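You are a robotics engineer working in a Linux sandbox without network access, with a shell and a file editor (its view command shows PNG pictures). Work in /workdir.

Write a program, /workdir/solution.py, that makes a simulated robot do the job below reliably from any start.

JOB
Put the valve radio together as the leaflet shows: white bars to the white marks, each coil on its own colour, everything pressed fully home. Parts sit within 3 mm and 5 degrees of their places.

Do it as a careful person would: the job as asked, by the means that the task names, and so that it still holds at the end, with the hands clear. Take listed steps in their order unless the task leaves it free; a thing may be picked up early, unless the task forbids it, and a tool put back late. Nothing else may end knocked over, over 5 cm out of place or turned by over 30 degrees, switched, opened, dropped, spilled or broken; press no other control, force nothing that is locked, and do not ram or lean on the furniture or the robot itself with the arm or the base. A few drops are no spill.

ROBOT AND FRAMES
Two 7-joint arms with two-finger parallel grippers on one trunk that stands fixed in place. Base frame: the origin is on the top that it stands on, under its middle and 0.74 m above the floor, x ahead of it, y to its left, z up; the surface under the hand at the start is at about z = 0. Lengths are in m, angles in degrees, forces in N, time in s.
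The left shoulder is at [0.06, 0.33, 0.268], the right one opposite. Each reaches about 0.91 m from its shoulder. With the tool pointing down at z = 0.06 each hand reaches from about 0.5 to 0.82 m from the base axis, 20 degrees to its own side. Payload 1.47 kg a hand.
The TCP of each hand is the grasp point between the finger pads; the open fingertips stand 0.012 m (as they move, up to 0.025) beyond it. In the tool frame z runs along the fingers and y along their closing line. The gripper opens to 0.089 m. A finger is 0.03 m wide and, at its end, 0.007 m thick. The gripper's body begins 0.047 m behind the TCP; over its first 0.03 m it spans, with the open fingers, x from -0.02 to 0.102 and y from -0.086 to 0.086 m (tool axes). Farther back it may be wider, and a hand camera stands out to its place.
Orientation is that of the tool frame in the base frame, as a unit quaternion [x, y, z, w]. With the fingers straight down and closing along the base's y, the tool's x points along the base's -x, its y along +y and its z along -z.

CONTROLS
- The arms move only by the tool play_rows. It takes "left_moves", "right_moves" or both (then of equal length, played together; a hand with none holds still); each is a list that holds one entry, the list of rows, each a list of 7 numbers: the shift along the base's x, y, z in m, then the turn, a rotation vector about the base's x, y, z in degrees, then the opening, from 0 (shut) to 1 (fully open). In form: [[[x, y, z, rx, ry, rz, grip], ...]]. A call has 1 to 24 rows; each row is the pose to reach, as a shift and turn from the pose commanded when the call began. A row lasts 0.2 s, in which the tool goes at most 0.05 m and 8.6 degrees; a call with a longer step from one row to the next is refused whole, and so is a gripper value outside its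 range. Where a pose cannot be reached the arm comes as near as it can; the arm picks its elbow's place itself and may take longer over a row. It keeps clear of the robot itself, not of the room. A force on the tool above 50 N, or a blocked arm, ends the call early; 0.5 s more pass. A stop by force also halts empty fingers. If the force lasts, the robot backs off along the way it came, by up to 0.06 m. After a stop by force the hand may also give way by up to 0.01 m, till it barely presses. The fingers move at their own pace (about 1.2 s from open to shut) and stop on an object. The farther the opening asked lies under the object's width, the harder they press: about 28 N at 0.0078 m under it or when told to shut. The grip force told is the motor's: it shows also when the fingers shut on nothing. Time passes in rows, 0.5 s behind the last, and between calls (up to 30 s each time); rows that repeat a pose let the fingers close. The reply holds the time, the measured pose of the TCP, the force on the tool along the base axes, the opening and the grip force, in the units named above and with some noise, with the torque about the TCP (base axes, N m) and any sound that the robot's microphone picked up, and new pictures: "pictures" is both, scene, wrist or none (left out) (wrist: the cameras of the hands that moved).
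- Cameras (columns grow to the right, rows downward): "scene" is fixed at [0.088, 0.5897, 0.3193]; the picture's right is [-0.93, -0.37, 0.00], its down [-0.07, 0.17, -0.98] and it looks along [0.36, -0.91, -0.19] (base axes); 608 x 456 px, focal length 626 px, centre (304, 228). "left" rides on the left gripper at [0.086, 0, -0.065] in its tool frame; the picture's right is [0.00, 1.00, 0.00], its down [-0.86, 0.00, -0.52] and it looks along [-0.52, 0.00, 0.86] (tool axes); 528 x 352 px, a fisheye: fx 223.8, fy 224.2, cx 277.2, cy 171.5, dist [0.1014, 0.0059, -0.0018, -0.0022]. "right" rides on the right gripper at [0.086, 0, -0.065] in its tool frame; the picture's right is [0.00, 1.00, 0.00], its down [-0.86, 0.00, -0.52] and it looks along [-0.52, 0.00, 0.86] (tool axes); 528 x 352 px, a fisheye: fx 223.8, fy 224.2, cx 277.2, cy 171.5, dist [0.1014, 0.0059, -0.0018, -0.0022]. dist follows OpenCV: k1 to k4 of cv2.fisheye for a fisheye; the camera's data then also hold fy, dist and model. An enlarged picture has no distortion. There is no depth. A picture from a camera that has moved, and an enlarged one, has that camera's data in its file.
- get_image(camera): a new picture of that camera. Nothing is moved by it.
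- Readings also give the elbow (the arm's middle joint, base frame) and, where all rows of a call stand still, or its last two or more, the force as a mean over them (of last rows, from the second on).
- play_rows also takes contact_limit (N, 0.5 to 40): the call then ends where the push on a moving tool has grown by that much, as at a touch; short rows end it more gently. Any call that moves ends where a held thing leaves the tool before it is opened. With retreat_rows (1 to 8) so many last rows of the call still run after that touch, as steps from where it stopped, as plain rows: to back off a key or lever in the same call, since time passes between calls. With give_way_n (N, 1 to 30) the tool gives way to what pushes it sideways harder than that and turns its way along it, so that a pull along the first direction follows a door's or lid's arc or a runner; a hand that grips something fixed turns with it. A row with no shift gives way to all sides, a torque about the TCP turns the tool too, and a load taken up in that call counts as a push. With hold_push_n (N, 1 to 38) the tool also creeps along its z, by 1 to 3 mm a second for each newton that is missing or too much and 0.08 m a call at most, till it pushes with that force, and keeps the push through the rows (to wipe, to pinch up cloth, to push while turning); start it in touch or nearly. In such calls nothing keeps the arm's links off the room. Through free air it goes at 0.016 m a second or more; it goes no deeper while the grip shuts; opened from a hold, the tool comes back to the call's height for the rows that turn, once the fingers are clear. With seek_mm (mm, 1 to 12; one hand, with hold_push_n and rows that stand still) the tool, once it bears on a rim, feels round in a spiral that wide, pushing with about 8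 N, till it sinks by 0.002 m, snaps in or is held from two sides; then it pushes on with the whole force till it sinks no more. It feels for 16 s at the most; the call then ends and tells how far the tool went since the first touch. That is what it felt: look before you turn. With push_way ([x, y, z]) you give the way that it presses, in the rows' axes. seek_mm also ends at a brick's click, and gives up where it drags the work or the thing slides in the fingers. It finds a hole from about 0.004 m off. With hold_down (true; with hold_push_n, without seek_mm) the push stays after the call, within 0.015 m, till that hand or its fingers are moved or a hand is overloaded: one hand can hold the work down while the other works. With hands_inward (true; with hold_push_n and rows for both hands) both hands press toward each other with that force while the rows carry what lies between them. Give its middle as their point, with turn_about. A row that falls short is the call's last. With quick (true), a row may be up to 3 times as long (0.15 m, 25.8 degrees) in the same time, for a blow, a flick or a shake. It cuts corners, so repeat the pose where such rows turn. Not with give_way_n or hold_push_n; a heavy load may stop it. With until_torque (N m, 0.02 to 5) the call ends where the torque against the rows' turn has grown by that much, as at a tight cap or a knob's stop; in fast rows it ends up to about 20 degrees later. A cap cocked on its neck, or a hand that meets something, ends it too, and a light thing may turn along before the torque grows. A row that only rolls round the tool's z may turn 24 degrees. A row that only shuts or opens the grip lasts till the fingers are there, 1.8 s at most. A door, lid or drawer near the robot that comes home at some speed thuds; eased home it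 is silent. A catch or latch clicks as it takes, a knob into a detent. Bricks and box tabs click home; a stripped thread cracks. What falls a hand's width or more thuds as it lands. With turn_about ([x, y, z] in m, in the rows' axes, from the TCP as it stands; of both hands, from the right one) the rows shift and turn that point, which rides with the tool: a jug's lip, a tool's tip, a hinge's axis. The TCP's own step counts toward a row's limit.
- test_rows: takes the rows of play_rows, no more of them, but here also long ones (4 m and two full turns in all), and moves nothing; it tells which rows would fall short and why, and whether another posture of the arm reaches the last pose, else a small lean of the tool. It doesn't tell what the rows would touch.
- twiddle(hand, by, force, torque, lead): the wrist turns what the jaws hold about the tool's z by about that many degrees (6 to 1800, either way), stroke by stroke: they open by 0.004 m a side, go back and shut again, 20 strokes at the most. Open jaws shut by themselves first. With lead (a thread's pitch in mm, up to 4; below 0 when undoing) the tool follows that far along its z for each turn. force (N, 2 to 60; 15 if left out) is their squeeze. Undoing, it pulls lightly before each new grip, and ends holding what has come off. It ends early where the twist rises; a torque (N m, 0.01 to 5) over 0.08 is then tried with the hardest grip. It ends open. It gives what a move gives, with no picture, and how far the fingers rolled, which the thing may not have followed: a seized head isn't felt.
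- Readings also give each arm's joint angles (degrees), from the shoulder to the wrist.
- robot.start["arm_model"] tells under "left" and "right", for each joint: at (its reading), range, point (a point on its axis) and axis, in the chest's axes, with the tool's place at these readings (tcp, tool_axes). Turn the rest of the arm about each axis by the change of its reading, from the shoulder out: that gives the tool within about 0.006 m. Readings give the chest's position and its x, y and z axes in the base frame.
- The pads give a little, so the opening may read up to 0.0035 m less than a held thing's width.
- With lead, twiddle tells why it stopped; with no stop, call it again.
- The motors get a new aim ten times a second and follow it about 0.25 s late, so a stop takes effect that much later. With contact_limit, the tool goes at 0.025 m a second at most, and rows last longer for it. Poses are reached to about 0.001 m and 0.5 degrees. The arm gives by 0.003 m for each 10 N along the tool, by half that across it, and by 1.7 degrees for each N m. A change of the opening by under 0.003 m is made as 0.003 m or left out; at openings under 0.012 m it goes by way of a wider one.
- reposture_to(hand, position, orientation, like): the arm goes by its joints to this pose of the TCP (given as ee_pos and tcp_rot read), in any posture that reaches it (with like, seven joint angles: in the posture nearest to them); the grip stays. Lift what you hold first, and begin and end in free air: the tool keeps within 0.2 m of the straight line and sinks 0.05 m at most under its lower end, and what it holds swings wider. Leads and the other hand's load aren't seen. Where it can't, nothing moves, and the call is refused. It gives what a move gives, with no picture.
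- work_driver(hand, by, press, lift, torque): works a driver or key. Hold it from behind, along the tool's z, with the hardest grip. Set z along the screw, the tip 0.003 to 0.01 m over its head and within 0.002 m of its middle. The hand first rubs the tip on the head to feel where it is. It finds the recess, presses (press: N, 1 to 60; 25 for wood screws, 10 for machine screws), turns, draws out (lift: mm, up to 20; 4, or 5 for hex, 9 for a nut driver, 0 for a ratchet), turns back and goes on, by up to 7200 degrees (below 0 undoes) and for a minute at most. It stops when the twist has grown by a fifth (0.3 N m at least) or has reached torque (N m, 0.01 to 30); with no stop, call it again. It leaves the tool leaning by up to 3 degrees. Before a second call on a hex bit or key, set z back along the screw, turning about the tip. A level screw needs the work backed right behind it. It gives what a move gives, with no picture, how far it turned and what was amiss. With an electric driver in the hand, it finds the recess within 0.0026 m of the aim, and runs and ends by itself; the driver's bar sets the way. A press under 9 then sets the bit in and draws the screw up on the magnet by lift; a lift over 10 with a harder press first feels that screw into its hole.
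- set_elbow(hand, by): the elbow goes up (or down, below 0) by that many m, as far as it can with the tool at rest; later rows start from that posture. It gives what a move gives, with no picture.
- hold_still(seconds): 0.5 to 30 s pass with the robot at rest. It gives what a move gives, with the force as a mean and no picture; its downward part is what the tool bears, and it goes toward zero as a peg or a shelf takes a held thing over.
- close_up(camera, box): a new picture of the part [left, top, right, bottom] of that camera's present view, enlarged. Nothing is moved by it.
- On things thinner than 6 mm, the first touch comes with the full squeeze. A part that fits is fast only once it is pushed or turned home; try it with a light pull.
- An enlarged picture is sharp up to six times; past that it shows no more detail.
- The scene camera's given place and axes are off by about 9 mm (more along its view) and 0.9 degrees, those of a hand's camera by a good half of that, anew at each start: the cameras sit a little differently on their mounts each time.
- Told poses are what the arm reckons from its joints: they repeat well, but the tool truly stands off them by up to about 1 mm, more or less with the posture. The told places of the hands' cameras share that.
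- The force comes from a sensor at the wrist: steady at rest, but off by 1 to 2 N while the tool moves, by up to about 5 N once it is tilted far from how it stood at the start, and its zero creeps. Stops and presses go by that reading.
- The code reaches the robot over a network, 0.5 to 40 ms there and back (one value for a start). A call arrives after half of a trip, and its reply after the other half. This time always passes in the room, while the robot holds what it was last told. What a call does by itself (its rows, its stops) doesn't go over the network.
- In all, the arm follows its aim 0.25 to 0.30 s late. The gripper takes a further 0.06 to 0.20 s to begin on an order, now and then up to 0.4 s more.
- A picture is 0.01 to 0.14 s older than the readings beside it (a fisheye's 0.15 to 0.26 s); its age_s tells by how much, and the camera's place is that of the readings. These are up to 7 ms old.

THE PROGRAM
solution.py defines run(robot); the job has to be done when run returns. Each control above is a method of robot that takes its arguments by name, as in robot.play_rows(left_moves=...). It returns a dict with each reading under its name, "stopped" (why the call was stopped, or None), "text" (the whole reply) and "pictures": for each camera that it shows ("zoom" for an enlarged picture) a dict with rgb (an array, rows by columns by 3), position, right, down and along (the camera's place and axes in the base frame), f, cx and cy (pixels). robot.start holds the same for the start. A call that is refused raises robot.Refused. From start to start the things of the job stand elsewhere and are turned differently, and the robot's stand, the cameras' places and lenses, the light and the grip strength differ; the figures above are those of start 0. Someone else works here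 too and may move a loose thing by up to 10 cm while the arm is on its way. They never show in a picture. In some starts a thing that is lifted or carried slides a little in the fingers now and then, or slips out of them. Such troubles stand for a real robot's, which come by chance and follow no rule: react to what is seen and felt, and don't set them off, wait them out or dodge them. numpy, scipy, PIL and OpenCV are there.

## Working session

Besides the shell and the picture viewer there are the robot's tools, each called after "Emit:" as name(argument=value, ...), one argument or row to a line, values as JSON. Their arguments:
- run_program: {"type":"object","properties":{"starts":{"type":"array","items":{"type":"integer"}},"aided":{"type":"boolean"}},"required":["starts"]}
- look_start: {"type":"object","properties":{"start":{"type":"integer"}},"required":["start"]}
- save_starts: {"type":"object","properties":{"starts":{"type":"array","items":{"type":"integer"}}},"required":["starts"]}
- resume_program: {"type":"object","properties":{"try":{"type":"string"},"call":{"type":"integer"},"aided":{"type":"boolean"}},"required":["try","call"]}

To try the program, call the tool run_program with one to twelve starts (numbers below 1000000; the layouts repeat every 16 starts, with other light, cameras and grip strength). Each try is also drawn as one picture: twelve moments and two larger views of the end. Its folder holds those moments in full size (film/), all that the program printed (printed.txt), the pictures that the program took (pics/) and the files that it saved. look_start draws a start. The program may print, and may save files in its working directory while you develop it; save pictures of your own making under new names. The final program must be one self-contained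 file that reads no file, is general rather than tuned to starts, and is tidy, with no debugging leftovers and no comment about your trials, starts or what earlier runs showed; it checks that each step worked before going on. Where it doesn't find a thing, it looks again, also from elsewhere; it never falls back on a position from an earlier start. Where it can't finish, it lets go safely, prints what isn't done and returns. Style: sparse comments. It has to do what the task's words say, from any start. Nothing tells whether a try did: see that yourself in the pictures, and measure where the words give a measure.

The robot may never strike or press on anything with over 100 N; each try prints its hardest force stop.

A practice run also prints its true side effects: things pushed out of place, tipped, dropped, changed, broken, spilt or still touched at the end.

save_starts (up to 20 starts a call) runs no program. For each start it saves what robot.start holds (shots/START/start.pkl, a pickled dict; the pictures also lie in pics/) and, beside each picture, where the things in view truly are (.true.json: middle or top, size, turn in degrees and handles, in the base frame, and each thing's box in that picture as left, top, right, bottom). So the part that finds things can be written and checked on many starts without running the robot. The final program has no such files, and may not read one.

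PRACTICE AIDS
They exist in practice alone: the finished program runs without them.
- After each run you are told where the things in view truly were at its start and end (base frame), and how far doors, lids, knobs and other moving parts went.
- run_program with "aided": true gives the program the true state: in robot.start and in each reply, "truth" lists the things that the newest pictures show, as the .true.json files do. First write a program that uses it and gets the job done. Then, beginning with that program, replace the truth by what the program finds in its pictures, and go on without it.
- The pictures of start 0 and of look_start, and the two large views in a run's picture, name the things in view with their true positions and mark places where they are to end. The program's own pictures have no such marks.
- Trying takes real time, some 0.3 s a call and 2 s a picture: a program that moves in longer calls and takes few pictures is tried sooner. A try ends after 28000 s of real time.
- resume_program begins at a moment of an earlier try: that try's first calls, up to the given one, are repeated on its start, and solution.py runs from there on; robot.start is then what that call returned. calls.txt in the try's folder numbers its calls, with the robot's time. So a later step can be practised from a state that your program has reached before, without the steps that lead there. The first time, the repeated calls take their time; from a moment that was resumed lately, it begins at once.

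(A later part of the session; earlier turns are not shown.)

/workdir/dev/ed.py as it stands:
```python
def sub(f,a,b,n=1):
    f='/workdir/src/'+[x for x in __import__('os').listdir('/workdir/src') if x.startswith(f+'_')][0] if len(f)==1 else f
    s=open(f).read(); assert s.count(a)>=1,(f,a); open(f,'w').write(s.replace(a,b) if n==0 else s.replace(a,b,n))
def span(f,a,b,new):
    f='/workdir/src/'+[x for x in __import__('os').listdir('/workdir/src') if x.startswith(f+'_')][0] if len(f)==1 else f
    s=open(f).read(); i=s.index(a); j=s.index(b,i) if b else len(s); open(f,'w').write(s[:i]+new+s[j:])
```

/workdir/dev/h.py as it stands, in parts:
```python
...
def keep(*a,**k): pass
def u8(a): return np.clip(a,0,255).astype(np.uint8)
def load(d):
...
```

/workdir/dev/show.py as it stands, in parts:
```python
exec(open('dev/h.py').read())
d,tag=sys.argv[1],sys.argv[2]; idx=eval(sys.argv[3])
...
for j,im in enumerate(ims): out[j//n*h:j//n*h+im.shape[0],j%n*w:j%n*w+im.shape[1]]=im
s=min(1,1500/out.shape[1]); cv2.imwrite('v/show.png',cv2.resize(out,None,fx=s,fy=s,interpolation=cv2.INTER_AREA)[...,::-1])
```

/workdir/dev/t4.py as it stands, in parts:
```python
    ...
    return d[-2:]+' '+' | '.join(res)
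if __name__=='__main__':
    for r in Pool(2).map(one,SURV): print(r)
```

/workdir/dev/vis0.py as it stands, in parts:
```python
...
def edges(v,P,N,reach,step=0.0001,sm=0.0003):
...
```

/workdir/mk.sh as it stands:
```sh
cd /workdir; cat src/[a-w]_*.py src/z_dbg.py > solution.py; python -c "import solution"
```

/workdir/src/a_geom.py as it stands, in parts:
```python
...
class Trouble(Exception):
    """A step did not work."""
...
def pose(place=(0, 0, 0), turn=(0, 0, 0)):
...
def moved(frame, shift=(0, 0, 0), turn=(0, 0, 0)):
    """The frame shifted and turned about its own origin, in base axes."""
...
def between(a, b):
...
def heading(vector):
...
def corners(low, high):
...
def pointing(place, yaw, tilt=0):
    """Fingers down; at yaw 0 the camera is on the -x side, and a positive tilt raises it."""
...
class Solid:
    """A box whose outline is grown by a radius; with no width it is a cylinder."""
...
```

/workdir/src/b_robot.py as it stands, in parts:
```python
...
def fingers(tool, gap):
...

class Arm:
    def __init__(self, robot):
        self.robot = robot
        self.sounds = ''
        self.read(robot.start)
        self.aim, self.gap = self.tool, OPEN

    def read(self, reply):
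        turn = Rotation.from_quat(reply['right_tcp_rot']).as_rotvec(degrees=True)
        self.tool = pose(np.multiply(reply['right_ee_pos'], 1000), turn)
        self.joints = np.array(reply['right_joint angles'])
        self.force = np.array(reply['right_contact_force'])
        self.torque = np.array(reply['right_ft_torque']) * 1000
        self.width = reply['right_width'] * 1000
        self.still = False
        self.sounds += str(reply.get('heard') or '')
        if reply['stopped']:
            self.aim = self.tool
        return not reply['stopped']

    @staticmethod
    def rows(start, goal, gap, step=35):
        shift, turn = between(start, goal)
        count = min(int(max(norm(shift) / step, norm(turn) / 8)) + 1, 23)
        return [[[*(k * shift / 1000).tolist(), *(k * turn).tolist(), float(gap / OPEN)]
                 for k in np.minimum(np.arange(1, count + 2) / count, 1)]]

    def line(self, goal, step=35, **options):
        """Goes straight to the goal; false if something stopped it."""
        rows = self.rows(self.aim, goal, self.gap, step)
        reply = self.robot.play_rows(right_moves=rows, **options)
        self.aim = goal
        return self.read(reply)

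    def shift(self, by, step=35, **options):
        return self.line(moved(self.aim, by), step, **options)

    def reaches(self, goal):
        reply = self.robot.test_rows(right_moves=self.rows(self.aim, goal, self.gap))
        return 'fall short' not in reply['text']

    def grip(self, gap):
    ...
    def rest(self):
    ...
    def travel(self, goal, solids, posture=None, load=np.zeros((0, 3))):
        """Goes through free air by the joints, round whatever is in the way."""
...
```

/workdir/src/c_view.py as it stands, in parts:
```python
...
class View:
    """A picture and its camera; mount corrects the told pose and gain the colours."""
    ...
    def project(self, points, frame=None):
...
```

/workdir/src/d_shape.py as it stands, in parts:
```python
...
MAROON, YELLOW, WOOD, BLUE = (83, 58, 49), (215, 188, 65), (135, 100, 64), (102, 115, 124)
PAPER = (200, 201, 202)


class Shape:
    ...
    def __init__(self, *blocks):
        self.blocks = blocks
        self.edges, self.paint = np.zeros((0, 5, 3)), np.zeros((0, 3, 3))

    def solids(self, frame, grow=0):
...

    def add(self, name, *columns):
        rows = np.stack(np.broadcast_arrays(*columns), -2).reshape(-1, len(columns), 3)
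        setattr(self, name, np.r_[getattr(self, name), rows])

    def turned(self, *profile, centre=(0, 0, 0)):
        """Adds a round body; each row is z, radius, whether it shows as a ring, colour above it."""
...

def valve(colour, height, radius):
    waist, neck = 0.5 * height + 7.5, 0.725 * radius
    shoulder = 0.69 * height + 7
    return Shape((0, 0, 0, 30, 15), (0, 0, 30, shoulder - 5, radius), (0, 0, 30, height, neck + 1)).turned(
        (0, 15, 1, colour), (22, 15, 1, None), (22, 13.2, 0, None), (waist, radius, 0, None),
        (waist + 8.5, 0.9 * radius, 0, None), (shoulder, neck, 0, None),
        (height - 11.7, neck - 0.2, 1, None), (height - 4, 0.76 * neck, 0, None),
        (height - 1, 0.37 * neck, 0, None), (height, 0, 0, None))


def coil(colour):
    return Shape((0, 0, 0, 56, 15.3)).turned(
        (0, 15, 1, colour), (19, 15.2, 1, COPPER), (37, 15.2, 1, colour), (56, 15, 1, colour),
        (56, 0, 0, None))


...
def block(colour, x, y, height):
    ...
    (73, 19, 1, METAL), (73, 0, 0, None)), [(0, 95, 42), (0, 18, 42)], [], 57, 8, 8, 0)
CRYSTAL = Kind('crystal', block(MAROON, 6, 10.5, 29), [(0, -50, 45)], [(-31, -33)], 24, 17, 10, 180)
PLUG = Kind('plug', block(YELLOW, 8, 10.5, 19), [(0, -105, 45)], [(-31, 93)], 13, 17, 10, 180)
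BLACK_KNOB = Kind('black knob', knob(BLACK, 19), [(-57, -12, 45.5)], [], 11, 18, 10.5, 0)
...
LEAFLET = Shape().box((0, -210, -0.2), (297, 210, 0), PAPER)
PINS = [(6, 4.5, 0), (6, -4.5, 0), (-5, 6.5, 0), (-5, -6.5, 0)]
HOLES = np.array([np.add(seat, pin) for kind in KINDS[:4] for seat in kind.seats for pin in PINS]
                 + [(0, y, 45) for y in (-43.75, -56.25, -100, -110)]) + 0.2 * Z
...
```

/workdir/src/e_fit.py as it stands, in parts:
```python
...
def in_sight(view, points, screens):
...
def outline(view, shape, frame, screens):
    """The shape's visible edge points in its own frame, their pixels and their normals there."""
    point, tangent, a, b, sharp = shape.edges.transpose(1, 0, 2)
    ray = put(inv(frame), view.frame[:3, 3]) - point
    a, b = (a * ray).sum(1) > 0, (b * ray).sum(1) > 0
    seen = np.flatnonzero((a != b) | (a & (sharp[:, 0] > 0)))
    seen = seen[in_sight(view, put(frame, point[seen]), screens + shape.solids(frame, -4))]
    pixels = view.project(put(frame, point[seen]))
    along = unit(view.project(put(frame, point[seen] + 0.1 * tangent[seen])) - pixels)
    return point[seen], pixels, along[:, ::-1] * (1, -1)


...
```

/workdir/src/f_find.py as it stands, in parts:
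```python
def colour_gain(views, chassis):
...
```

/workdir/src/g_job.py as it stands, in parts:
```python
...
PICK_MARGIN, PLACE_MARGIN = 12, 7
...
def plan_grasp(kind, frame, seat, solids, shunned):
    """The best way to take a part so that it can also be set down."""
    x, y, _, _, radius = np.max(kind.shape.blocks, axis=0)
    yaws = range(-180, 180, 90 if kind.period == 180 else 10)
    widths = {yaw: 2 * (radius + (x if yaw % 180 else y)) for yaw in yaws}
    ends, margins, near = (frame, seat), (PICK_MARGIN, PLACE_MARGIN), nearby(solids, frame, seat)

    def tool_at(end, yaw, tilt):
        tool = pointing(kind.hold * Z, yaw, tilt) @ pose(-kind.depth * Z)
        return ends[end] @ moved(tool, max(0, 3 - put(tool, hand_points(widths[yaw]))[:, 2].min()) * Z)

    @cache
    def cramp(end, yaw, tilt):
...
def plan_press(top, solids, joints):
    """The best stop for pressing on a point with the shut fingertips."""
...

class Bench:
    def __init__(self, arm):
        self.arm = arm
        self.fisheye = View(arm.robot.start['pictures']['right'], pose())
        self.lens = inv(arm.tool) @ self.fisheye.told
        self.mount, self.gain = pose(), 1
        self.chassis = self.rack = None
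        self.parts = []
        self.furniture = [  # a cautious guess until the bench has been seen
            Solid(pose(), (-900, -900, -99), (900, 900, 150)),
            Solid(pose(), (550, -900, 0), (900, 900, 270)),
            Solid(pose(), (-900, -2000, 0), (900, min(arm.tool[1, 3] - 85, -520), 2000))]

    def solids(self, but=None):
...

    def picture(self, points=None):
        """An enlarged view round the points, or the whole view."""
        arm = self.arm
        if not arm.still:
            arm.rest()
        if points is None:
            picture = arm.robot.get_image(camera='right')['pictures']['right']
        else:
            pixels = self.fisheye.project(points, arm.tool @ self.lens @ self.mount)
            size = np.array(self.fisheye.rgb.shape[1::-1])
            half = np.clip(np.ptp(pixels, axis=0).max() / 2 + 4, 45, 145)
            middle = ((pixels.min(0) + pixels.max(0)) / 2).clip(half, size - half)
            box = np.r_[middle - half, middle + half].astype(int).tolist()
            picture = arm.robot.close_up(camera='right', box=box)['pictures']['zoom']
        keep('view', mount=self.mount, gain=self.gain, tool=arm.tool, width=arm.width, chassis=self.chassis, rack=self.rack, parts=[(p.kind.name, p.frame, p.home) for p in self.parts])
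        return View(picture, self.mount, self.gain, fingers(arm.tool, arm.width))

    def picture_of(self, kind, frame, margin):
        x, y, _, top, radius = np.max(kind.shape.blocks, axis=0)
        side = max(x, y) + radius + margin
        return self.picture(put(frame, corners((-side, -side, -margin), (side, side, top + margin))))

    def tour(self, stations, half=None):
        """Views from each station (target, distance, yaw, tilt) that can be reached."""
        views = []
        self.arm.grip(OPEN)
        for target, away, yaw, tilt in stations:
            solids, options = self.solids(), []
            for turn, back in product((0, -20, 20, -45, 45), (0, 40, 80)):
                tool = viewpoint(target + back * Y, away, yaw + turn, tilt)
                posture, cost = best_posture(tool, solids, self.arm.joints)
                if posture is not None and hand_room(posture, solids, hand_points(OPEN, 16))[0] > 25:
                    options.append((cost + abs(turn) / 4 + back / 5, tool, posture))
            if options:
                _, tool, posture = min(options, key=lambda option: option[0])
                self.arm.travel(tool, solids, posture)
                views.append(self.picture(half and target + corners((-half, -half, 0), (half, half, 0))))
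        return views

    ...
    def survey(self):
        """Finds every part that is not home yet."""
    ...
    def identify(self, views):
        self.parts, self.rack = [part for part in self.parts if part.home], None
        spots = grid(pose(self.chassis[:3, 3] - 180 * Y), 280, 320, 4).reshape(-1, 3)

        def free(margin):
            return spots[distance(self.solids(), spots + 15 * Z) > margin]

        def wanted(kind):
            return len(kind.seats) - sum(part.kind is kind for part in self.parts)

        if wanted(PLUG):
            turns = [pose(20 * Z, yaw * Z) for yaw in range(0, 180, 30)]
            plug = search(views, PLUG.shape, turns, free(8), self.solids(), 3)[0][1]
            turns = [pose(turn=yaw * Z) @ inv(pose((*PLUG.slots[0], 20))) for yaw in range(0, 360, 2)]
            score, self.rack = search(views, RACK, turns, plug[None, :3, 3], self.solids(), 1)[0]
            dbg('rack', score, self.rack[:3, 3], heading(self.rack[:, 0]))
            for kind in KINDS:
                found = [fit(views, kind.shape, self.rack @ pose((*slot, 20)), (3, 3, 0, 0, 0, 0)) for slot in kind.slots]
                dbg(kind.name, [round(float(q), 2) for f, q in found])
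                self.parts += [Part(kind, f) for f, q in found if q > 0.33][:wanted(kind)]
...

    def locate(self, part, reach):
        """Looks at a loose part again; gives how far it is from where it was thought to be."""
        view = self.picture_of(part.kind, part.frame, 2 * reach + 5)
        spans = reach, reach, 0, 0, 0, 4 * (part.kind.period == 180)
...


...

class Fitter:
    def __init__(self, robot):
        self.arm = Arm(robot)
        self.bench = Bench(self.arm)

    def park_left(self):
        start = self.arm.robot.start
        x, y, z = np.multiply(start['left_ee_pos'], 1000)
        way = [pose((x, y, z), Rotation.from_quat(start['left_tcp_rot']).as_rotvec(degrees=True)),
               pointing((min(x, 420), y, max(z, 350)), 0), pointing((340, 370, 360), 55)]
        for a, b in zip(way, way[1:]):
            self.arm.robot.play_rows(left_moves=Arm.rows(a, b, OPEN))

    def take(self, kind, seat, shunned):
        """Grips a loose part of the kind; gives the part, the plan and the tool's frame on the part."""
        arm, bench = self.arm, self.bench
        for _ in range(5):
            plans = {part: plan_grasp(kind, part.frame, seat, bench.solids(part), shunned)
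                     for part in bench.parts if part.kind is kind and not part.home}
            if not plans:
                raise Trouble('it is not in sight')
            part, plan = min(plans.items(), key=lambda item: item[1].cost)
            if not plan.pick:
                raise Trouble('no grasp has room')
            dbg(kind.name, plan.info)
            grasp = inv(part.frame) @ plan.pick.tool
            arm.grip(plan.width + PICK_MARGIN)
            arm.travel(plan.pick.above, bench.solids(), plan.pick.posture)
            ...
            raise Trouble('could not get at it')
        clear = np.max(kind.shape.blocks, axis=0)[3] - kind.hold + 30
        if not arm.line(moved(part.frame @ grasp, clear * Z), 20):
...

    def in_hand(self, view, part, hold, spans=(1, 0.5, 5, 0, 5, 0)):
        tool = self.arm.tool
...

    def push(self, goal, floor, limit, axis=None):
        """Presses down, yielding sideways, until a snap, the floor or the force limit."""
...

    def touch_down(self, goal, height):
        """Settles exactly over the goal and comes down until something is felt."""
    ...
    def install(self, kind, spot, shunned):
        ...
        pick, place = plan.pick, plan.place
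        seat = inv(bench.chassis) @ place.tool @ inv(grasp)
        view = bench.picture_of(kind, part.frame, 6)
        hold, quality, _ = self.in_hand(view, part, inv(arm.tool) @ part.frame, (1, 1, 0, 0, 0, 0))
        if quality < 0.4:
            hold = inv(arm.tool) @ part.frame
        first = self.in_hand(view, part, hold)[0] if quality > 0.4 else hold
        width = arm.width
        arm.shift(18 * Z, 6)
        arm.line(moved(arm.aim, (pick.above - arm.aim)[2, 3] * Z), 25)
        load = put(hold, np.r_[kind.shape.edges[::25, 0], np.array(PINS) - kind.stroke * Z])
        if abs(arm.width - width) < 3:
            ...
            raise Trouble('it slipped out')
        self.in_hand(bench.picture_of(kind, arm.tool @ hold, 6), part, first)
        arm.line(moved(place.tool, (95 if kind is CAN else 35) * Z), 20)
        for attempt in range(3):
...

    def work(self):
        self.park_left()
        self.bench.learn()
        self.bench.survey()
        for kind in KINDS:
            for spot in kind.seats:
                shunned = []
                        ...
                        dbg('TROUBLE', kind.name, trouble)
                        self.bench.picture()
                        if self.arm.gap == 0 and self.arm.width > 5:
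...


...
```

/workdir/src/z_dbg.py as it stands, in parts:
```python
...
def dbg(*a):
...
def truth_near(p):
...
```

```bash
cd /workdir && python - <<'E'
exec(open('dev/ed.py').read())
# shapes with pins and bar
sub('d',"PINS = [(6, 4.5, 0), (6, -4.5, 0), (-5, 6.5, 0), (-5, -6.5, 0)]\n","")
sub('d',"PAPER = (200, 201, 202)\n","PAPER = (200, 201, 202)\nPINS = [(6, 4.5, 1.6), (6, -4.5, 1.6), (-5, 6.5, 2), (-5, -6.5, 2)]  # x, y, radius\n")
sub('d',"np.add(seat, pin) for kind in KINDS[:4] for seat in kind.seats for pin in PINS","np.add(seat, (x, y, 0)) for kind in KINDS[:4] for seat in kind.seats for x, y, _ in PINS")
sub('d','''

def valve(''','''
    def pinned(self, length, pins):
        for x, y, radius in pins:
            self.turned((-length, radius / 3, 0, None), (2 - length, radius, 0, None), (0, radius, 0, None),
                        centre=(x, y, 0))
        return self

    def barred(self):
        for y in -2.5, 2.5:
            self.line((-15.3, y, 3), (-15.3, y, 17), -X)
        return self.pinned(13, PINS)


def valve(''')
sub('d',"(height, 0, 0, None))","(height, 0, 0, None)).barred()")
sub('d',"(56, 0, 0, None))","(56, 0, 0, None)).barred()")
sub('d',"block(MAROON, 6, 10.5, 29), ","block(MAROON, 6, 10.5, 29).pinned(10, [(0, -6.25, 1.6), (0, 6.25, 1.6)]),\n               ")
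sub('d',"block(YELLOW, 8, 10.5, 19), ","block(YELLOW, 8, 10.5, 19).pinned(10, [(0, -5, 1.6), (0, 5, 1.6)]),\n            ")
sub('e',"    seen = seen[in_sight(view, put(frame, point[seen]), screens + shape.solids(frame, -4))]\n",
"""    seen = np.concatenate([
        group[in_sight(view, put(frame, point[group]), screens + shape.solids(frame, grow))]
        for group, grow in ((seen[point[seen, 2] >= 0], -4), (seen[point[seen, 2] < 0], 0))])
""")
span('g',"class Bench:","        self.chassis = self.rack = None",'''class Camera:
    def __init__(self, arm):
        self.arm = arm
        self.fisheye = View(arm.robot.start['pictures'][arm.side], pose())
        self.lens = inv(arm.tool) @ self.fisheye.told
        self.mount, self.gain = pose(), 1

    def view(self, points=None):
        """An enlarged view round the points, or the whole view."""
        arm = self.arm
        if not arm.still:
            arm.rest()
        if points is None:
            picture = arm.robot.get_image(camera=arm.side)['pictures'][arm.side]
        else:
            pixels = self.fisheye.project(points, arm.tool @ self.lens @ self.mount)
            size = np.array(self.fisheye.rgb.shape[1::-1])
            half = np.clip(np.ptp(pixels, axis=0).max() / 2 + 4, 45, 145)
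            middle = ((pixels.min(0) + pixels.max(0)) / 2).clip(half, size - half)
            box = np.r_[middle - half, middle + half].astype(int).tolist()
            picture = arm.robot.close_up(camera=arm.side, box=box)['pictures']['zoom']
        keep('view', mount=self.mount, gain=self.gain, tool=arm.tool, width=arm.width, side=arm.side)
        return View(picture, self.mount, self.gain, fingers(arm.tool, arm.width))


class Bench:
    def __init__(self, arm):
        self.arm, self.camera = arm, Camera(arm)
''')
span('g',"    def picture(self, points=None):","    def tour(","")
s=open('src/g_job.py').read()
a=s.index('    def tour('); h,t=s[:a],s[a:]
t=t.replace('self.picture(','self.camera.view(').replace('self.gain','self.camera.gain').replace('self.mount','self.camera.mount')
t=t.replace("self.picture_of(part.kind, part.frame, 2 * reach + 5)","self.camera.view(part.kind.shape.bounds(part.frame, 2 * reach + 5))")
t=t.replace("(3, 3, 0, 0, 0, 0)) for slot","(3, 3, 0, 0, 0, 0), RACK.solids(self.rack)) for slot")
open('src/g_job.py','w').write(h+t)
sub('d',"    def add(self","""    def bounds(self, frame, margin):
        side = self.radius + max(self.half) + margin
        return put(frame, corners((-side, -side, -margin), (side, side, self.height + margin)))

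    def add(self""")
sub('d',"        self.blocks = blocks\n","        self.blocks = blocks\n        *self.half, _, self.height, self.radius = np.max([*blocks, (0,) * 5], axis=0)\n")
sub('g',"    x, y, _, _, radius = np.max(kind.shape.blocks, axis=0)\n    yaws","    yaws")
sub('g',"2 * (radius + (x if yaw % 180 else y))","2 * (kind.shape.radius + kind.shape.half[yaw % 180 == 0])")
# two-sided Arm
span('b',"class Arm:","    def shift(",'''class Arm:
    def __init__(self, robot, side):
        self.robot, self.side = robot, side
        self.sounds = ''
        self.read(robot.start)
        self.aim, self.gap = self.tool, OPEN

    def read(self, reply):
        place, turn, self.joints, self.force, torque, width = (
            np.array(reply[f'{self.side}_{name}'])
            for name in ('ee_pos', 'tcp_rot', 'joint angles', 'contact_force', 'ft_torque', 'width'))
        self.tool = pose(place * 1000, Rotation.from_quat(turn).as_rotvec(degrees=True))
        self.torque, self.width = torque * 1000, float(width * 1000)
        self.still = False
        self.sounds += str(reply.get('heard') or '')
        if reply['stopped']:
            self.aim = self.tool
        return not reply['stopped']

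    def rows(self, goal, step=35):
        shift, turn = between(self.aim, goal)
        count = min(int(max(norm(shift) / step, norm(turn) / 8)) + 1, 23)
        return {f'{self.side}_moves': [[
            [*(k * shift / 1000).tolist(), *(k * turn).tolist(), float(self.gap / OPEN)]
            for k in np.minimum(np.arange(1, count + 2) / count, 1)]]}

    def line(self, goal, step=35, **options):
        """Goes straight to the goal; false if something stopped it."""
        reply = self.robot.play_rows(**self.rows(goal, step), **options)
        self.aim = goal
        return self.read(reply)

''')
sub('b',"""        reply = self.robot.test_rows(right_moves=self.rows(self.aim, goal, self.gap))
        return 'fall short' not in reply['text']
""","""        return 'fall short' not in self.robot.test_rows(**self.rows(goal))['text']
""")
span('g',"class Fitter:","    def take(",'''class Fitter:
    def __init__(self, robot):
        self.arm = Arm(robot, 'right')
        self.bench = Bench(self.arm)
        self.witness = Camera(Arm(robot, 'left'))

    def park_left(self):
        left = self.witness.arm
        x, y, z = left.aim[:3, 3]
        left.line(moved(left.aim, (min(0, 420 - x), 0, max(0, 350 - z))))
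        left.line(pointing((340, 370, 360), -90))

    def post_witness(self):
        """Holds the left hand's camera beside the chassis and calibrates it there."""
        camera, chassis = self.witness, self.bench.chassis
        tool = pointing((0, 0, 0), -90, -30)
        camera.arm.line(moved(tool, chassis[:3, 3] + (-55, 400, 260) - (tool @ LENS)[:3, 3]))
        self.bench.furniture.append(Solid(camera.arm.tool, (-110, -90, -400), (115, 90, 25)))
        for spans in (25, 25, 0, 0, 0, 3), (4, 10, 6, 1.5, 1.5, 1.5), (4, 10, 6, 1, 1, 1):
            views = [camera.view(put(chassis, corners((-90, y - 80, 0), (90, y + 80, 50)))) for y in (-60, 60)]
            seen, quality = fit(views, CHASSIS, chassis, spans)
            camera.mount = inv(views[0].told) @ chassis @ inv(seen) @ views[0].frame
            dbg('witness', *between(pose(), camera.mount), quality)
        keep('witness', frame=chassis)
        camera.gain = colour_gain(views, seen)

''')
span('g',"    def in_hand(","    def push(",'''    def measure(self, part, hold, seat):
        """Finds how the part sits in the fingers, from both hands' cameras."""
        arm, bench, kind = self.arm, self.bench, part.kind
        arm.rest()
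        part.frame = arm.tool @ hold
        points = np.r_[kind.shape.bounds(part.frame, 8), put(seat, corners((-30, -30, 0), (30, 30, 0)))]
        views = [camera.view(points) for camera in (bench.camera, self.witness)]
        for view in views:
            view.screens = fingers(arm.tool, arm.width)
            seen, quality = fit([view], CHASSIS, bench.chassis, (3, 3, 0, 0, 0, 0), bench.solids(CHASSIS))
            view.frame = bench.chassis @ inv(seen) @ view.frame
            dbg(' chassis', between(bench.chassis, seen)[0][:2], f'q{quality:.2f}')
        frame, quality = part.frame, 0
        for _ in range(2):
            pivot = frame @ inv(hold) @ pose(kind.depth * Z)
            frame, quality = fit(views, kind.shape, frame, (3, 1.5, 5, 3, 6, 4 * bool(kind.period)), bench.solids(part), pivot)
        keep('hand', kind=kind.name, frame=frame, hold=hold, tool=arm.tool, width=arm.width, eyes=[v.frame for v in views], parts=[(p.kind.name, p.frame) for p in bench.parts if p is not part], chassis=bench.chassis)
        dbg(' in hand', *between(hold, inv(arm.tool) @ frame), f'q{quality:.2f} at', frame[:3, 3], f'{heading(frame[:, 0]):.1f}', truth_near(put(frame, 20 * Z)))
        part.frame = frame
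        return inv(arm.tool) @ frame

''')
span('g',"        view = bench.picture_of(kind, part.frame, 6)","        width = arm.width","        hold = inv(arm.tool) @ part.frame\n")
sub('g',"np.r_[kind.shape.edges[::25, 0], np.array(PINS) - kind.stroke * Z]","kind.shape.edges[::25, 0]")
span('g',"        self.in_hand(bench.picture_of(kind, arm.tool @ hold, 6), part, first)\n        arm.line(moved(place.tool","    def work(",'''        goal, hover = place.tool, (130 - spot[2]) * Z
        for attempt in range(3):
            arm.line(moved(goal, hover), 20)
            hold = self.measure(part, hold, seat)
            goal = seat @ inv(hold)
            arm.line(moved(goal, hover), 20)
            arm.sounds = ''
            self.touch_down(goal, 70 if kind is CAN else kind.stroke + 4)
            left = self.push(goal, 6 if kind.period else 2, 14, seat[:3, 3] if kind.period else None)
            arm.shift((arm.tool - arm.aim)[2, 3] * Z)
            if left < kind.stroke - 3:
                break
            dbg(' MISSED', left)
        else:
            raise Trouble('it does not go in')
        arm.grip(plan.width + PLACE_MARGIN)
        part.frame, part.home = seat, True
        top = kind.shape.height
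        arm.shift((top - kind.hold + 25) * Z, 8)
        arm.shift(max(0, 200 - arm.aim[2, 3]) * Z, 20)
        if 'snap' not in arm.sounds:
            stop = plan_press(put(part.frame, top * Z), bench.solids(part), arm.joints)
            arm.grip(0)
            arm.travel(stop.above, bench.solids(), stop.posture)
            self.touch_down(stop.tool, 14)
            self.push(stop.tool, -4, 44)
            arm.line(moved(stop.tool, 25 * Z), 10)
            arm.line(stop.above, 20)
        dbg(' DONE', arm.sounds)

''')
sub('g',"seat = inv(bench.chassis) @ place.tool @ inv(grasp)","seat = place.tool @ inv(grasp)")
sub('g',"np.max(kind.shape.blocks, axis=0)[3] - kind.hold","kind.shape.height - kind.hold")
sub('g',"        self.bench.survey()\n        for kind","        self.bench.survey()\n        self.post_witness()\n        for kind")
sub('g',"self.bench.picture()","self.bench.camera.view()")
E
sh mk.sh; cat > dev/sum.sh <<'E'
for d in /workdir/runs/$1_start*; do echo "== $(basename $d) snaps $(grep -c 'DONE snap$' $d/log.txt)/$(grep -c DONE $d/log.txt) $(tail -n1 $d/log.txt)"; grep 'TROUBLE\|MISSED\|not in reach\|HEARD\|Error' $d/log.txt | grep -v 'HEARD [0-9]* snap$' | cut -c1-70 | tr '\n' ';'; echo; done | grep .
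E
```

```text
(no output)
```

Emit:
run_program(
  starts=[3,5,6,9,10,11],
  aided=true,
)

```text
start 3: the program ran to its end; ended at 873 s after 561 calls; force stops 1, the hardest at 50 N; side effects: radio link is still touched; picture: runs/017_start3/film.png
truly, at the start (base frame, m): radio chassis middle [0.273, -0.215, 0.028], turned -90.0 degrees; small valve middle [0.145, -0.429, 0.055], turned 118.0 degrees; small valve middle [0.203, -0.54, 0.055], turned 118.0 degrees; small valve middle [0.23, -0.594, 0.055], turned 118.0 degrees; big valve middle [0.173, -0.484, 0.068], turned 118.0 degrees; red coil middle [0.118, -0.512, 0.042], turned 118.0 degrees; green coil middle [0.175, -0.622, 0.042], turned 118.0 degrees; screening can middle [0.313, -0.461, 0.037], turned 88.0 degrees; screening can middle [0.411, -0.577, 0.037], turned 79.0 degrees; brown crystal middle [0.148, -0.569, 0.03], turned 118.0 degrees; yellow voltage plug middle [0.09, -0.457, 0.025], turned 118.0 degrees; small cream knob middle [0.409, -0.276, 0.01], turned 105.0 degrees; big black knob middle [0.387, -0.449, 0.01], turned 60.0 degrees; small cream knob middle [0.408, -0.374, 0.01], turned 66.0 degrees; valve block middle [0.16, -0.525, 0.01], turned -62.0 degrees; green contact board middle [0.36, 0.05, 0.021], turned -90.0 degrees
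truly, at the end (base frame, m): radio chassis middle [0.273, -0.215, 0.028], turned -90.0 degrees; small valve middle [0.328, -0.244, 0.08], turned 90.0 degrees; small valve middle [0.328, -0.178, 0.08], turned 90.0 degrees; small valve middle [0.328, -0.112, 0.08], turned 90.0 degrees; big valve middle [0.328, -0.314, 0.093], turned 90.0 degrees; screening can middle [0.273, -0.12, 0.079], turned 156.0 degrees; screening can middle [0.273, -0.197, 0.079], turned 149.0 degrees; brown crystal middle [0.294, -0.286, 0.053], turned 177.0 degrees; yellow voltage plug middle [0.272, -0.321, 0.06], turned 89.0 degrees; small cream knob middle [0.409, -0.276, 0.01], turned 105.0 degrees; big black knob middle [0.387, -0.449, 0.01], turned 60.0 degrees; small cream knob middle [0.408, -0.374, 0.01], turned 66.0 degrees; teal cell middle [0.22, 0.05, 0.038], turned 90.0 degrees; teal cell middle [0.22, 0.092, 0.038], turned 160.0 degrees; teal cell middle [0.266, 0.05, 0.038], turned 80.0 degrees; teal cell middle [0.266, 0.092, 0.038], turned -60.0 degrees

start 5: the program ran to its end; ended at 421 s after 244 calls; force stops 3, the hardest at 50 N; side effects: radio big valve is still touched; picture: runs/017_start5/film.png
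truly, at the start (base frame, m): radio chassis middle [0.323, -0.065, 0.028], turned -90.0 degrees; small valve middle [0.219, -0.294, 0.055], turned 103.0 degrees; small valve middle [0.248, -0.417, 0.055], turned 103.0 degrees; small valve middle [0.262, -0.475, 0.055], turned 103.0 degrees; big valve middle [0.233, -0.355, 0.068], turned 103.0 degrees; red coil middle [0.173, -0.369, 0.042], turned 103.0 degrees; green coil middle [0.202, -0.49, 0.042], turned 103.0 degrees; screening can middle [0.356, -0.341, 0.037], turned 122.0 degrees; screening can middle [0.389, -0.467, 0.037], turned 75.0 degrees; brown crystal middle [0.188, -0.431, 0.03], turned 103.0 degrees; yellow voltage plug middle [0.159, -0.309, 0.025], turned 103.0 degrees; small cream knob middle [0.332, -0.275, 0.01], turned 118.0 degrees; big black knob middle [0.454, -0.317, 0.01], turned 86.0 degrees; small cream knob middle [0.439, -0.169, 0.01], turned 83.0 degrees; leaflet middle [0.602, -0.125, 0.133], turned -88.0 degrees; teal cell middle [0.316, 0.158, 0.038], turned 10.0 degrees
truly, at the end (base frame, m): radio chassis middle [0.323, -0.065, 0.028], turned -90.0 degrees; small valve middle [0.378, -0.094, 0.08], turned 90.0 degrees; small valve middle [0.378, -0.028, 0.08], turned 90.0 degrees; small valve middle [0.378, 0.038, 0.08], turned 90.0 degrees; big valve middle [0.376, -0.164, 0.106], turned 87.0 degrees; red coil middle [0.173, -0.369, 0.042], turned 103.0 degrees; green coil middle [0.202, -0.49, 0.042], turned 103.0 degrees; screening can middle [0.356, -0.341, 0.037], turned 122.0 degrees; screening can middle [0.389, -0.467, 0.037], turned 75.0 degrees; brown crystal middle [0.188, -0.431, 0.03], turned 103.0 degrees; yellow voltage plug middle [0.159, -0.309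, 0.025], turned 103.0 degrees; small cream knob middle [0.332, -0.275, 0.01], turned 118.0 degrees; big black knob middle [0.454, -0.317, 0.01], turned 86.0 degrees; small cream knob middle [0.439, -0.169, 0.01], turned 83.0 degrees; leaflet middle [0.602, -0.125, 0.133], turned -88.0 degrees; teal cell middle [0.316, 0.242, 0.038], turned -60.0 degrees

start 6: the program ran to its end; ended at 1014 s after 679 calls; force stops 0; side effects: none; picture: runs/017_start6/film.png
truly, at the start (base frame, m): radio chassis middle [0.323, -0.065, 0.028], turned -90.0 degrees; small valve middle [0.287, -0.308, 0.055], turned 82.0 degrees; small valve middle [0.269, -0.433, 0.055], turned 82.0 degrees; small valve middle [0.261, -0.492, 0.055], turned 82.0 degrees; big valve middle [0.278, -0.369, 0.068], turned 82.0 degrees; red coil middle [0.217, -0.36, 0.042], turned 82.0 degrees; green coil middle [0.199, -0.483, 0.042], turned 82.0 degrees; screening can middle [0.464, -0.359, 0.037], turned 86.0 degrees; screening can middle [0.368, -0.362, 0.037], turned 99.0 degrees; brown crystal middle [0.208, -0.424, 0.03], turned 82.0 degrees; yellow voltage plug middle [0.226, -0.299, 0.025], turned 82.0 degrees; small cream knob middle [0.368, -0.3, 0.01], turned 84.0 degrees; big black knob middle [0.455, -0.182, 0.01], turned 100.0 degrees; small cream knob middle [0.438, -0.24, 0.01], turned 81.0 degrees; leaflet middle [0.617, -0.197, 0.133], turned -93.0 degrees; teal cell middle [0.316, 0.158, 0.038], turned 10.0 degrees
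truly, at the end (base frame, m): radio chassis middle [0.323, -0.065, 0.028], turned -90.0 degrees; small valve middle [0.378, 0.038, 0.08], turned 90.0 degrees; small valve middle [0.378, -0.028, 0.08], turned 90.0 degrees; small valve middle [0.378, -0.094, 0.08], turned 90.0 degrees; big valve middle [0.378, -0.164, 0.093], turned 90.0 degrees; red coil middle [0.323, 0.03, 0.072], turned 90.0 degrees; screening can middle [0.323, -0.047, 0.079], turned 141.0 degrees; screening can middle [0.323, 0.03, 0.079], turned 157.0 degrees; brown crystal middle [0.301, -0.117, 0.048], turned -89.0 degrees; yellow voltage plug middle [0.323, -0.17, 0.05], turned -90.0 degrees; small cream knob middle [0.266, 0.027, 0.055], turned 133.0 degrees; big black knob middle [0.266, -0.077, 0.055], turned 150.0 degrees; small cream knob middle [0.266, -0.163, 0.055], turned 101.0 degrees; teal cell middle [0.316, 0.242, 0.038], turned -60.0 degrees; teal cell middle [0.27, 0.242, 0.038], turned 160.0 degrees; teal cell middle [0.316, 0.2, 0.038], turned 80.0 degrees

start 9: the program ran to its end; ended at 320 s after 205 calls; force stops 0; side effects: radio valve2 is still touched; picture: runs/017_start9/film.png
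truly, at the start (base frame, m): radio chassis middle [0.323, -0.065, 0.028], turned -90.0 degrees; small valve middle [0.327, -0.306, 0.055], turned 90.0 degrees; small valve middle [0.326, -0.432, 0.055], turned 90.0 degrees; small valve middle [0.326, -0.492, 0.055], turned 90.0 degrees; big valve middle [0.326, -0.368, 0.068], turned 90.0 degrees; red coil middle [0.264, -0.368, 0.042], turned 90.0 degrees; green coil middle [0.264, -0.492, 0.042], turned 90.0 degrees; screening can middle [0.454, -0.377, 0.037], turned 64.0 degrees; screening can middle [0.406, -0.481, 0.037], turned 94.0 degrees; brown crystal middle [0.264, -0.432, 0.03], turned 90.0 degrees; yellow voltage plug middle [0.265, -0.306, 0.025], turned 90.0 degrees; small cream knob middle [0.474, -0.168, 0.01], turned 104.0 degrees; big black knob middle [0.44, -0.307, 0.01], turned 104.0 degrees; small cream knob middle [0.417, -0.249, 0.01], turned 96.0 degrees; valve block middle [0.295, -0.399, 0.01], turned -90.0 degrees; teal cell middle [0.316, 0.158, 0.038], turned 10.0 degrees
truly, at the end (base frame, m): radio chassis middle [0.323, -0.065, 0.028], turned -90.0 degrees; small valve middle [0.378, 0.037, 0.08], turned 90.0 degrees; small valve middle [0.378, -0.029, 0.08], turned 90.0 degrees; small valve middle [0.378, -0.095, 0.092], turned 92.0 degrees; big valve middle [0.326, -0.368, 0.068], turned 90.0 degrees; red coil middle [0.264, -0.368, 0.042], turned 90.0 degrees; green coil middle [0.264, -0.492, 0.042], turned 90.0 degrees; screening can middle [0.454, -0.377, 0.037], turned 64.0 degrees; screening can middle [0.406, -0.481, 0.037], turned 94.0 degrees; brown crystal middle [0.264, -0.432, 0.03], turned 90.0 degrees; yellow voltage plug middle [0.265, -0.306, 0.025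], turned 90.0 degrees; small cream knob middle [0.474, -0.168, 0.01], turned 104.0 degrees; big black knob middle [0.44, -0.307, 0.01], turned 104.0 degrees; small cream knob middle [0.417, -0.249, 0.01], turned 96.0 degrees; teal cell middle [0.316, 0.242, 0.038], turned -60.0 degrees; teal cell middle [0.27, 0.242, 0.038], turned 160.0 degrees

start 10: the program ran to its end; ended at 1052 s after 706 calls; force stops 2, the hardest at 50 N; side effects: none; picture: runs/017_start10/film.png
truly, at the start (base frame, m): radio chassis middle [0.323, -0.065, 0.028], turned -90.0 degrees; small valve middle [0.343, -0.281, 0.055], turned 85.0 degrees; small valve middle [0.331, -0.407, 0.055], turned 85.0 degrees; small valve middle [0.326, -0.466, 0.055], turned 85.0 degrees; big valve middle [0.337, -0.343, 0.068], turned 85.0 degrees; red coil middle [0.275, -0.337, 0.042], turned 85.0 degrees; green coil middle [0.264, -0.461, 0.042], turned 85.0 degrees; screening can middle [0.42, -0.38, 0.037], turned 64.0 degrees; screening can middle [0.503, -0.474, 0.037], turned 93.0 degrees; brown crystal middle [0.27, -0.401, 0.03], turned 85.0 degrees; yellow voltage plug middle [0.281, -0.276, 0.025], turned 85.0 degrees; small cream knob middle [0.449, -0.183, 0.01], turned 84.0 degrees; big black knob middle [0.438, -0.299, 0.01], turned 89.0 degrees; small cream knob middle [0.424, -0.25, 0.01], turned 101.0 degrees; leaflet middle [0.597, -0.18, 0.133], turned -92.0 degrees; valve block middle [0.304, -0.371, 0.01], turned -95.0 degrees
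truly, at the end (base frame, m): radio chassis middle [0.323, -0.065, 0.028], turned -90.0 degrees; small valve middle [0.378, 0.038, 0.08], turned 90.0 degrees; small valve middle [0.378, -0.028, 0.08], turned 90.0 degrees; small valve middle [0.378, -0.094, 0.08], turned 90.0 degrees; big valve middle [0.378, -0.164, 0.093], turned 90.0 degrees; red coil middle [0.323, 0.03, 0.072], turned 90.0 degrees; green coil middle [0.323, -0.047, 0.072], turned 90.0 degrees; screening can middle [0.323, 0.03, 0.079], turned 125.0 degrees; screening can middle [0.323, -0.047, 0.079], turned 174.0 degrees; brown crystal middle [0.323, -0.115, 0.055], turned 90.0 degrees; yellow voltage plug middle [0.323, -0.17, 0.05], turned -90.0 degrees; small cream knob middle [0.266, -0.163, 0.055], turned -166.0 degrees; big black knob middle [0.266, -0.077, 0.055], turned 141.0 degrees; small cream knob middle [0.266, 0.027, 0.055], turned 151.0 degrees; teal cell middle [0.316, 0.242, 0.038], turned -60.0 degrees; teal cell middle [0.27, 0.242, 0.038], turned 160.0 degrees

start 11: the program ran to its end; ended at 1122 s after 729 calls; force stops 1, the hardest at 50 N; side effects: none; picture: runs/017_start11/film.png
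truly, at the start (base frame, m): radio chassis middle [0.273, -0.215, 0.028], turned -90.0 degrees; small valve middle [0.122, -0.43, 0.055], turned 113.0 degrees; small valve middle [0.172, -0.546, 0.055], turned 113.0 degrees; small valve middle [0.195, -0.601, 0.055], turned 113.0 degrees; big valve middle [0.146, -0.487, 0.068], turned 113.0 degrees; red coil middle [0.089, -0.512, 0.042], turned 113.0 degrees; green coil middle [0.138, -0.625, 0.042], turned 113.0 degrees; screening can middle [0.389, -0.522, 0.037], turned 77.0 degrees; screening can middle [0.37, -0.629, 0.037], turned 71.0 degrees; brown crystal middle [0.115, -0.57, 0.03], turned 113.0 degrees; yellow voltage plug middle [0.065, -0.455, 0.025], turned 113.0 degrees; small cream knob middle [0.341, -0.389, 0.01], turned 74.0 degrees; big black knob middle [0.294, -0.506, 0.01], turned 95.0 degrees; small cream knob middle [0.292, -0.401, 0.01], turned 109.0 degrees; teal cell middle [0.266, 0.008, 0.038], turned 10.0 degrees; green contact board middle [0.36, 0.05, 0.021], turned -90.0 degrees
truly, at the end (base frame, m): radio chassis middle [0.273, -0.215, 0.028], turned -90.0 degrees; small valve middle [0.328, -0.244, 0.08], turned 90.0 degrees; small valve middle [0.328, -0.178, 0.08], turned 90.0 degrees; small valve middle [0.328, -0.112, 0.08], turned 90.0 degrees; big valve middle [0.328, -0.314, 0.093], turned 90.0 degrees; screening can middle [0.273, -0.12, 0.079], turned 141.0 degrees; screening can middle [0.273, -0.197, 0.079], turned 164.0 degrees; brown crystal middle [0.273, -0.265, 0.055], turned -90.0 degrees; yellow voltage plug middle [0.273, -0.32, 0.05], turned 90.0 degrees; small cream knob middle [0.216, -0.313, 0.056], turned 90.0 degrees; big black knob middle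 [0.216, -0.227, 0.056], turned 160.0 degrees; small cream knob middle [0.216, -0.123, 0.055], turned 168.0 degrees; teal cell middle [0.22, 0.05, 0.038], turned 90.0 degrees; teal cell middle [0.22, 0.092, 0.038], turned 160.0 degrees; teal cell middle [0.266, 0.05, 0.038], turned 80.0 degrees; teal cell middle [0.266, 0.092, 0.038], turned -60.0 degrees
```

```bash
cd /workdir && sh dev/sum.sh 017; grep -h witness runs/017_start{3,5,6}/log.txt
```

```text
== 017_start10 snaps 13/13 calls 706 real 1274 cpu 192
 MISSED 14.709066699805476; MISSED 7.900181092416005; MISSED 8.03753260178135;
== 017_start11 snaps 11/13 calls 729 real 1314 cpu 211
 MISSED 10.892814768242658; MISSED 8.926378122407897; MISSED 9.971801458748686;
== 017_start3 snaps 8/9 calls 561 real 1054 cpu 180
 MISSED 12.236146743864865; MISSED 16.376398750804327; MISSED 15.333808461535668; MISSED 9.127409390734357; MISSED 9.228878710309928; MISSED 9.586834021755422;TROUBLE plug it does not go in;
== 017_start5 snaps 3/3 calls 244 real 579 cpu 145
 MISSED 14.63184376200934; MISSED 14.711279078163003; MISSED 14.696026446994878;TROUBLE big valve it does not go in;
== 017_start6 snaps 12/13 calls 679 real 1189 cpu 176
 MISSED 7.948190291083961; MISSED 7.055821014275892;
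== 017_start9 snaps 2/2 calls 205 real 458 cpu 96
 MISSED 14.228118491764619; MISSED 11.072478720601197; MISSED 11.021154954900126;TROUBLE small valve it does not go in;
witness [3.23 2.57 4.42] [-0.    0.08 -0.05] 0.4746082051840415
witness [ 6.12  2.76 -0.34] [-0.03 -0.33 -0.4 ] 0.583370178200567
witness [ 6.31  2.98 -0.71] [ 0.   -0.35 -0.42] 0.5917557588523066
witness [ 2.54 -7.7  -8.8 ] [ 0.01 -0.29  0.26] 0.4189960615433225
witness [-1.53 -4.71  0.05] [0.11 0.05 0.03] 0.6101245544902983
witness [-1.6  -5.01  0.95] [0.06 0.05 0.03] 0.6116502304236308
witness [-2.03  3.19  3.77] [-0.01  0.29 -0.25] 0.4069070835754782
witness [-1.89  4.86 -3.52] [ 0.21  0.13 -0.83] 0.6003144215430932
witness [-1.77  5.28 -4.14] [ 0.27  0.11 -0.85] 0.6101771583548339
```

```bash
cd /workdir && for s in 5 9 6; do echo == $s; grep ' plan \|in hand\|MISSED\| chassis' runs/017_start$s/log.txt | sed 's/cost.*//; s/TRUTH [a-z ]*//' | tr -s ' ' | tr '\n' '@' | sed 's/@ chassis/ ch/g; s/@ in hand/ H/g' | tr '@' '\n' | cut -c1-230; done; cat > dev/show2.py <<'E'
exec(open('dev/h.py').read())
KD={k.name:k for k in KINDS}
def hands(d):
    K=load(d); out=[]; V=[]
    for k in K:
        if k['tag']=='view': V.append(k)
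        if k['tag']=='hand': k['V']=V[-2:]; out.append(k)
    return out
def views_of(k):
    vs=[View(v['pic'],v['mount'],v['gain'],fingers(k['tool'],k['width'])) for v in k['V']]
    for v,e in zip(vs,k['eyes']): v.frame=e
    return vs
def screens_of(k): return CHASSIS.solids(k['chassis'])+[s for n,f in k['parts'] for s in KD[n].shape.solids(f)]
def tiles(ims,n,name='v/show.png'):
    h=max(i.shape[0] for i in ims); w=max(i.shape[1] for i in ims)
    out=np.zeros((h*-(-len(ims)//n),w*n,3),np.uint8)
    for j,im in enumerate(ims): out[j//n*h:j//n*h+im.shape[0],j%n*w:j%n*w+im.shape[1]]=im
    cv2.imwrite(name,out[...,::-1])
def crop(v,k,frame,H=520):
    sh=KD[k['kind']].shape; px=v.project(put(frame,sh.edges[:,0])); lo=(px.min(0)-14).clip(0).astype(int); hi=(px.max(0)+14).astype(int)
    s=H/(hi[1]-lo[1]); im=cv2.resize(u8(v.rgb)[lo[1]:hi[1],lo[0]:hi[0]],None,fx=s,fy=s,interpolation=cv2.INTER_CUBIC); im=u8(255*(im/255.)**.7)
    for p in outline(v,sh,frame,screens_of(k))[1]:
        x,y=np.rint((p-lo+.5)*s-.5).astype(int)
        if 0<=y<im.shape[0] and 0<=x<im.shape[1]: im[y,x]=(0,255,255)
    return im
if __name__=='__main__':
    ims=[]
    for a in sys.argv[1:]:
        d,i=a.split(':'); H=hands('runs/'+d)
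        for i in i.split(','):
            k=H[int(i)]; ims+=[crop(v,k,k['frame']) for v in views_of(k)]
    H=max(i.shape[0] for i in ims); cv2.imwrite('v/show.png',np.hstack([np.pad(i,((0,H-i.shape[0]),(0,0),(0,0))) for i in ims])[...,::-1])
E
python dev/show2.py 017_start5:0,3 017_start6:4
```

```text
== 5
small valve plan -100 -100 -5  ch [ 0.07 -0.43] q0.69 ch [0. 0.] q0.00 H [-0.89 0.25 -0.66] [-0.47 -2.08 0.3 ] q0.55 at [378.08 37.14 130.52] -0.2 [378. 37. 165.] yaw 90.0 tilt 0
small valve plan 140 140 -5  ch [-0.22 0.21] q0.74 ch [0. 0.] q0.00 H [-1.88 0.5 0.09] [-0.46 -1.85 0.53] q0.61 at [377.36 -27.1 129.88] -0.3 [378. -28. 165.] yaw 90.0 tilt 0
small valve plan -150 -150 -10  ch [-0.08 0.09] q0.72 ch [0. 0.] q0.00 H [-1.14 0.42 0.67] [-0.23 -1.08 0.69] q0.62 at [377.8 -94.53 129.12] -0.3 [379. -94. 164.] yaw 90.0 tilt 0
big valve plan -40 -40 5  ch [-0.08 0.17] q0.81 ch [0. 0.] q0.00 H [-4.66 -0.14 -1.6 ] [-0.09 -3.59 -0.22] q0.56 at [ 381.5 -166.93 130.67] 0.3 [ 379. -164. 177.] yaw 90.0 tilt 0
 MISSED 14.63184376200934 ch [-0.17 0.4 ] q0.80 ch [0. 0.] q0.00 H [ 0.33 0.05 -0.23] [-0.08 0.04 0.35] q0.55 at [ 377.65 -163.64 129.94] -0.4 [ 377. -163. 176.] yaw 89.0 tilt 4
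 MISSED 14.711279078163003 ch [-0.05 0.37] q0.81 ch [0. 0.] q0.00 H [-0.15 -0.14 -0.01] [ 0.26 0.07 -0.57] q0.58 at [ 377.85 -164.3 130.12] 0.8 [ 377. -164. 177.] yaw 90.0 tilt 4
 MISSED 14.696026446994878
== 9
small valve plan -40 -40 0  ch [0.1 0.06] q0.74 ch [0. 0.] q0.00 H [-0.38 -0.1 -1.11] [-0.11 -2.27 1.6 ] q0.67 at [379.7 37.67 130.98] -1.7 [379. 38. 165.] yaw 90.0 tilt 0
small valve plan -40 -40 5  ch [0.24 0.08] q0.84 ch [0. 0.] q0.00 H [-0.53 -0.16 -0.81] [ 0.03 -1.81 1.43] q0.60 at [379.73 -28.57 130.52] -1.6 [378. -28. 165.] yaw 90.0 tilt 0
small valve plan -70 -70 -10  ch [-0.28 -0.12] q0.77 ch [0. 0.] q0.00 H [-3.8 0.19 -0.77] [ 0.67 -3.78 1.18] q0.57 at [379.42 -97.26 130.28] -1.1 [378. -94. 164.] yaw 90.0 tilt 1
 MISSED 14.228118491764619 ch [0.07 0. ] q0.78 ch [0. 0.] q0.00 H [2.39 0.08 0.1 ] [0.24 1.27 2.65] q0.57 at [378.05 -91.89 129.39] -2.7 [378. -93. 164.] yaw 91.0 tilt 3
 MISSED 11.072478720601197 ch [0.13 0.17] q0.78 ch [0. 0.] q0.00 H [-1.02 -1.24 -0.66] [ 1.16 -1.48 1.53] q0.58 at [376.41 -94.96 130.67] -2.1 [377. -95. 165.] yaw 93.0 tilt 2
 MISSED 11.021154954900126
== 6
small valve plan -40 -40 0  ch [ 0.04 -0.32] q0.81 ch [0. 0.] q0.00 H [-0.62 -0.18 -0.04] [-0.26 -1.81 1.69] q0.67 at [379.9 36.64 132.64] -1.6 [379. 37. 165.] yaw 90.0 tilt 1
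small valve plan -40 -40 5  ch [-0.52 0.05] q0.87 ch [0. 0.] q0.00 H [-0.56 0.75 -1.4 ] [-0.02 -2. 1.45] q0.66 at [379.71 -29.3 132.65] -1.7 [379. -28. 164.] yaw 90.0 tilt 0
small valve plan -110 -110 -10  ch [ 0.41 -0.09] q0.78 ch [0. 0.] q0.00 H [-1.49 -1.16 0.13] [-0.35 -2.63 -0.84] q0.60 at [378.56 -95.75 131.32] 0.6 [378. -95. 164.] yaw 90.0 tilt 0
big valve plan -30 -30 0  ch [-0.14 0.14] q0.86 ch [0. 0.] q0.00 H [-1.32 0.18 -0.54] [ 0.26 -1.61 0.89] q0.68 at [ 379.05 -165.29 131.23] -1.2 [ 379. -164. 177.] yaw 90.0 tilt 1
red coil plan -30 -30 15  ch [-1.08 -0.44] q0.78 ch [0. 0.] q0.00 H [-1.82 0.53 0.49] [-0.24 -0.2 0.74] q0.80 at [325.95 29.46 129.85] -0.9 [324. 30. 151.] yaw 90.0 tilt 1
green coil plan -130 -130 -10  ch [0.4 0.17] q0.78 ch [0. 0.] q0.00 H [-0.55 -0.37 2.42] [0.34 0.62 2.5 ] q0.71 at [322.99 -47.68 129. ] -2.7 [322. -47. 150.] yaw 85.0 tilt 0
can plan 100 160 0  ch [0.13 0.07] q0.84 ch [0. 0.] q0.00 H [-1.07 -0.03 0.98] [ 0.13 -0.71 0. ] q0.69 at [323.24 30.1 130.41] 60.0 [324. 30. 166.] yaw 158.0 tilt 0
can plan 140 -170 0  ch [0.1 0.23] q0.78 ch [0. 0.] q0.00 H [-2.7 0.08 0.93] [-0.01 -0.52 0. ] q0.70 at [321.21 -47.61 130.27] 50.2 [323. -47. 166.] yaw 139.0 tilt 0
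crystal plan -180 0 -10  ch [-0.58 0.2 ] q0.73 ch [0. 0.] q0.00 H [-1.95 -0.52 2.63] [-0.2 1.34 -0.44] q0.80 at [ 325.44 -115.49 129.14] -179.7 [ 323. -115. 139.] yaw -90.0 tilt 0
 MISSED 7.948190291083961 ch [-0.4 0.05] q0.73 ch [0. 0.] q0.00 H [-1.47 -0.01 1.61] [0.77 2.59 0.69] q0.74 at [ 325.53 -115.84 130.28] 178.9 [ 321. -115. 142.] yaw -90.0 tilt 1
 MISSED 7.055821014275892 ch [-0.63 -0.02] q0.69 ch [0. 0.] q0.00 H [-0.16 0.13 0.18] [0.07 0.41 0.25] q0.84 at [ 323.98 -115.11 131.44] 179.8 [ 319. -115. 143.] yaw -89.0 tilt 4
plug plan -180 0 -15  ch [-0.53 -0.01] q0.61 ch [0. 0.] q0.00 H [-1.75 -0.53 2.29] [0. 3.22 0.13] q0.76 at [ 325.66 -170.17 129.64] -179.9 [ 323. -170. 134.] yaw -90.0 tilt 0
black knob plan 140 -170 -5  ch [0.02 0.27] q0.81 ch [0. 0.] q0.00 H [-0.71 0.52 0.61] [ 0.04 -0.11 -0. ] q0.79 at [266.17 -77.53 130.75] 49.9 [266. -77. 140.] yaw 150.0 tilt 0
cream knob plan 140 -170 0  ch [-0. 0.32] q0.82 ch [0. 0.] q0.00 H [-0.53 0.21 0.66] [ 0.07 -0.12 -0. ] q0.80 at [266.63 26.87 130.74] 49.7 [266. 27. 139.] yaw 133.0 tilt 0
cream knob plan 130 150 0  ch [0.12 0.19] q0.80 ch [0. 0.] q0.00 H [-0.04 -0.3 0.41] [0.17 0.02 0. ] q0.86 at [ 266.75 -163.16 131.19] 19.8 [ 266. -163. 140.] yaw 100.0 tilt 0
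```

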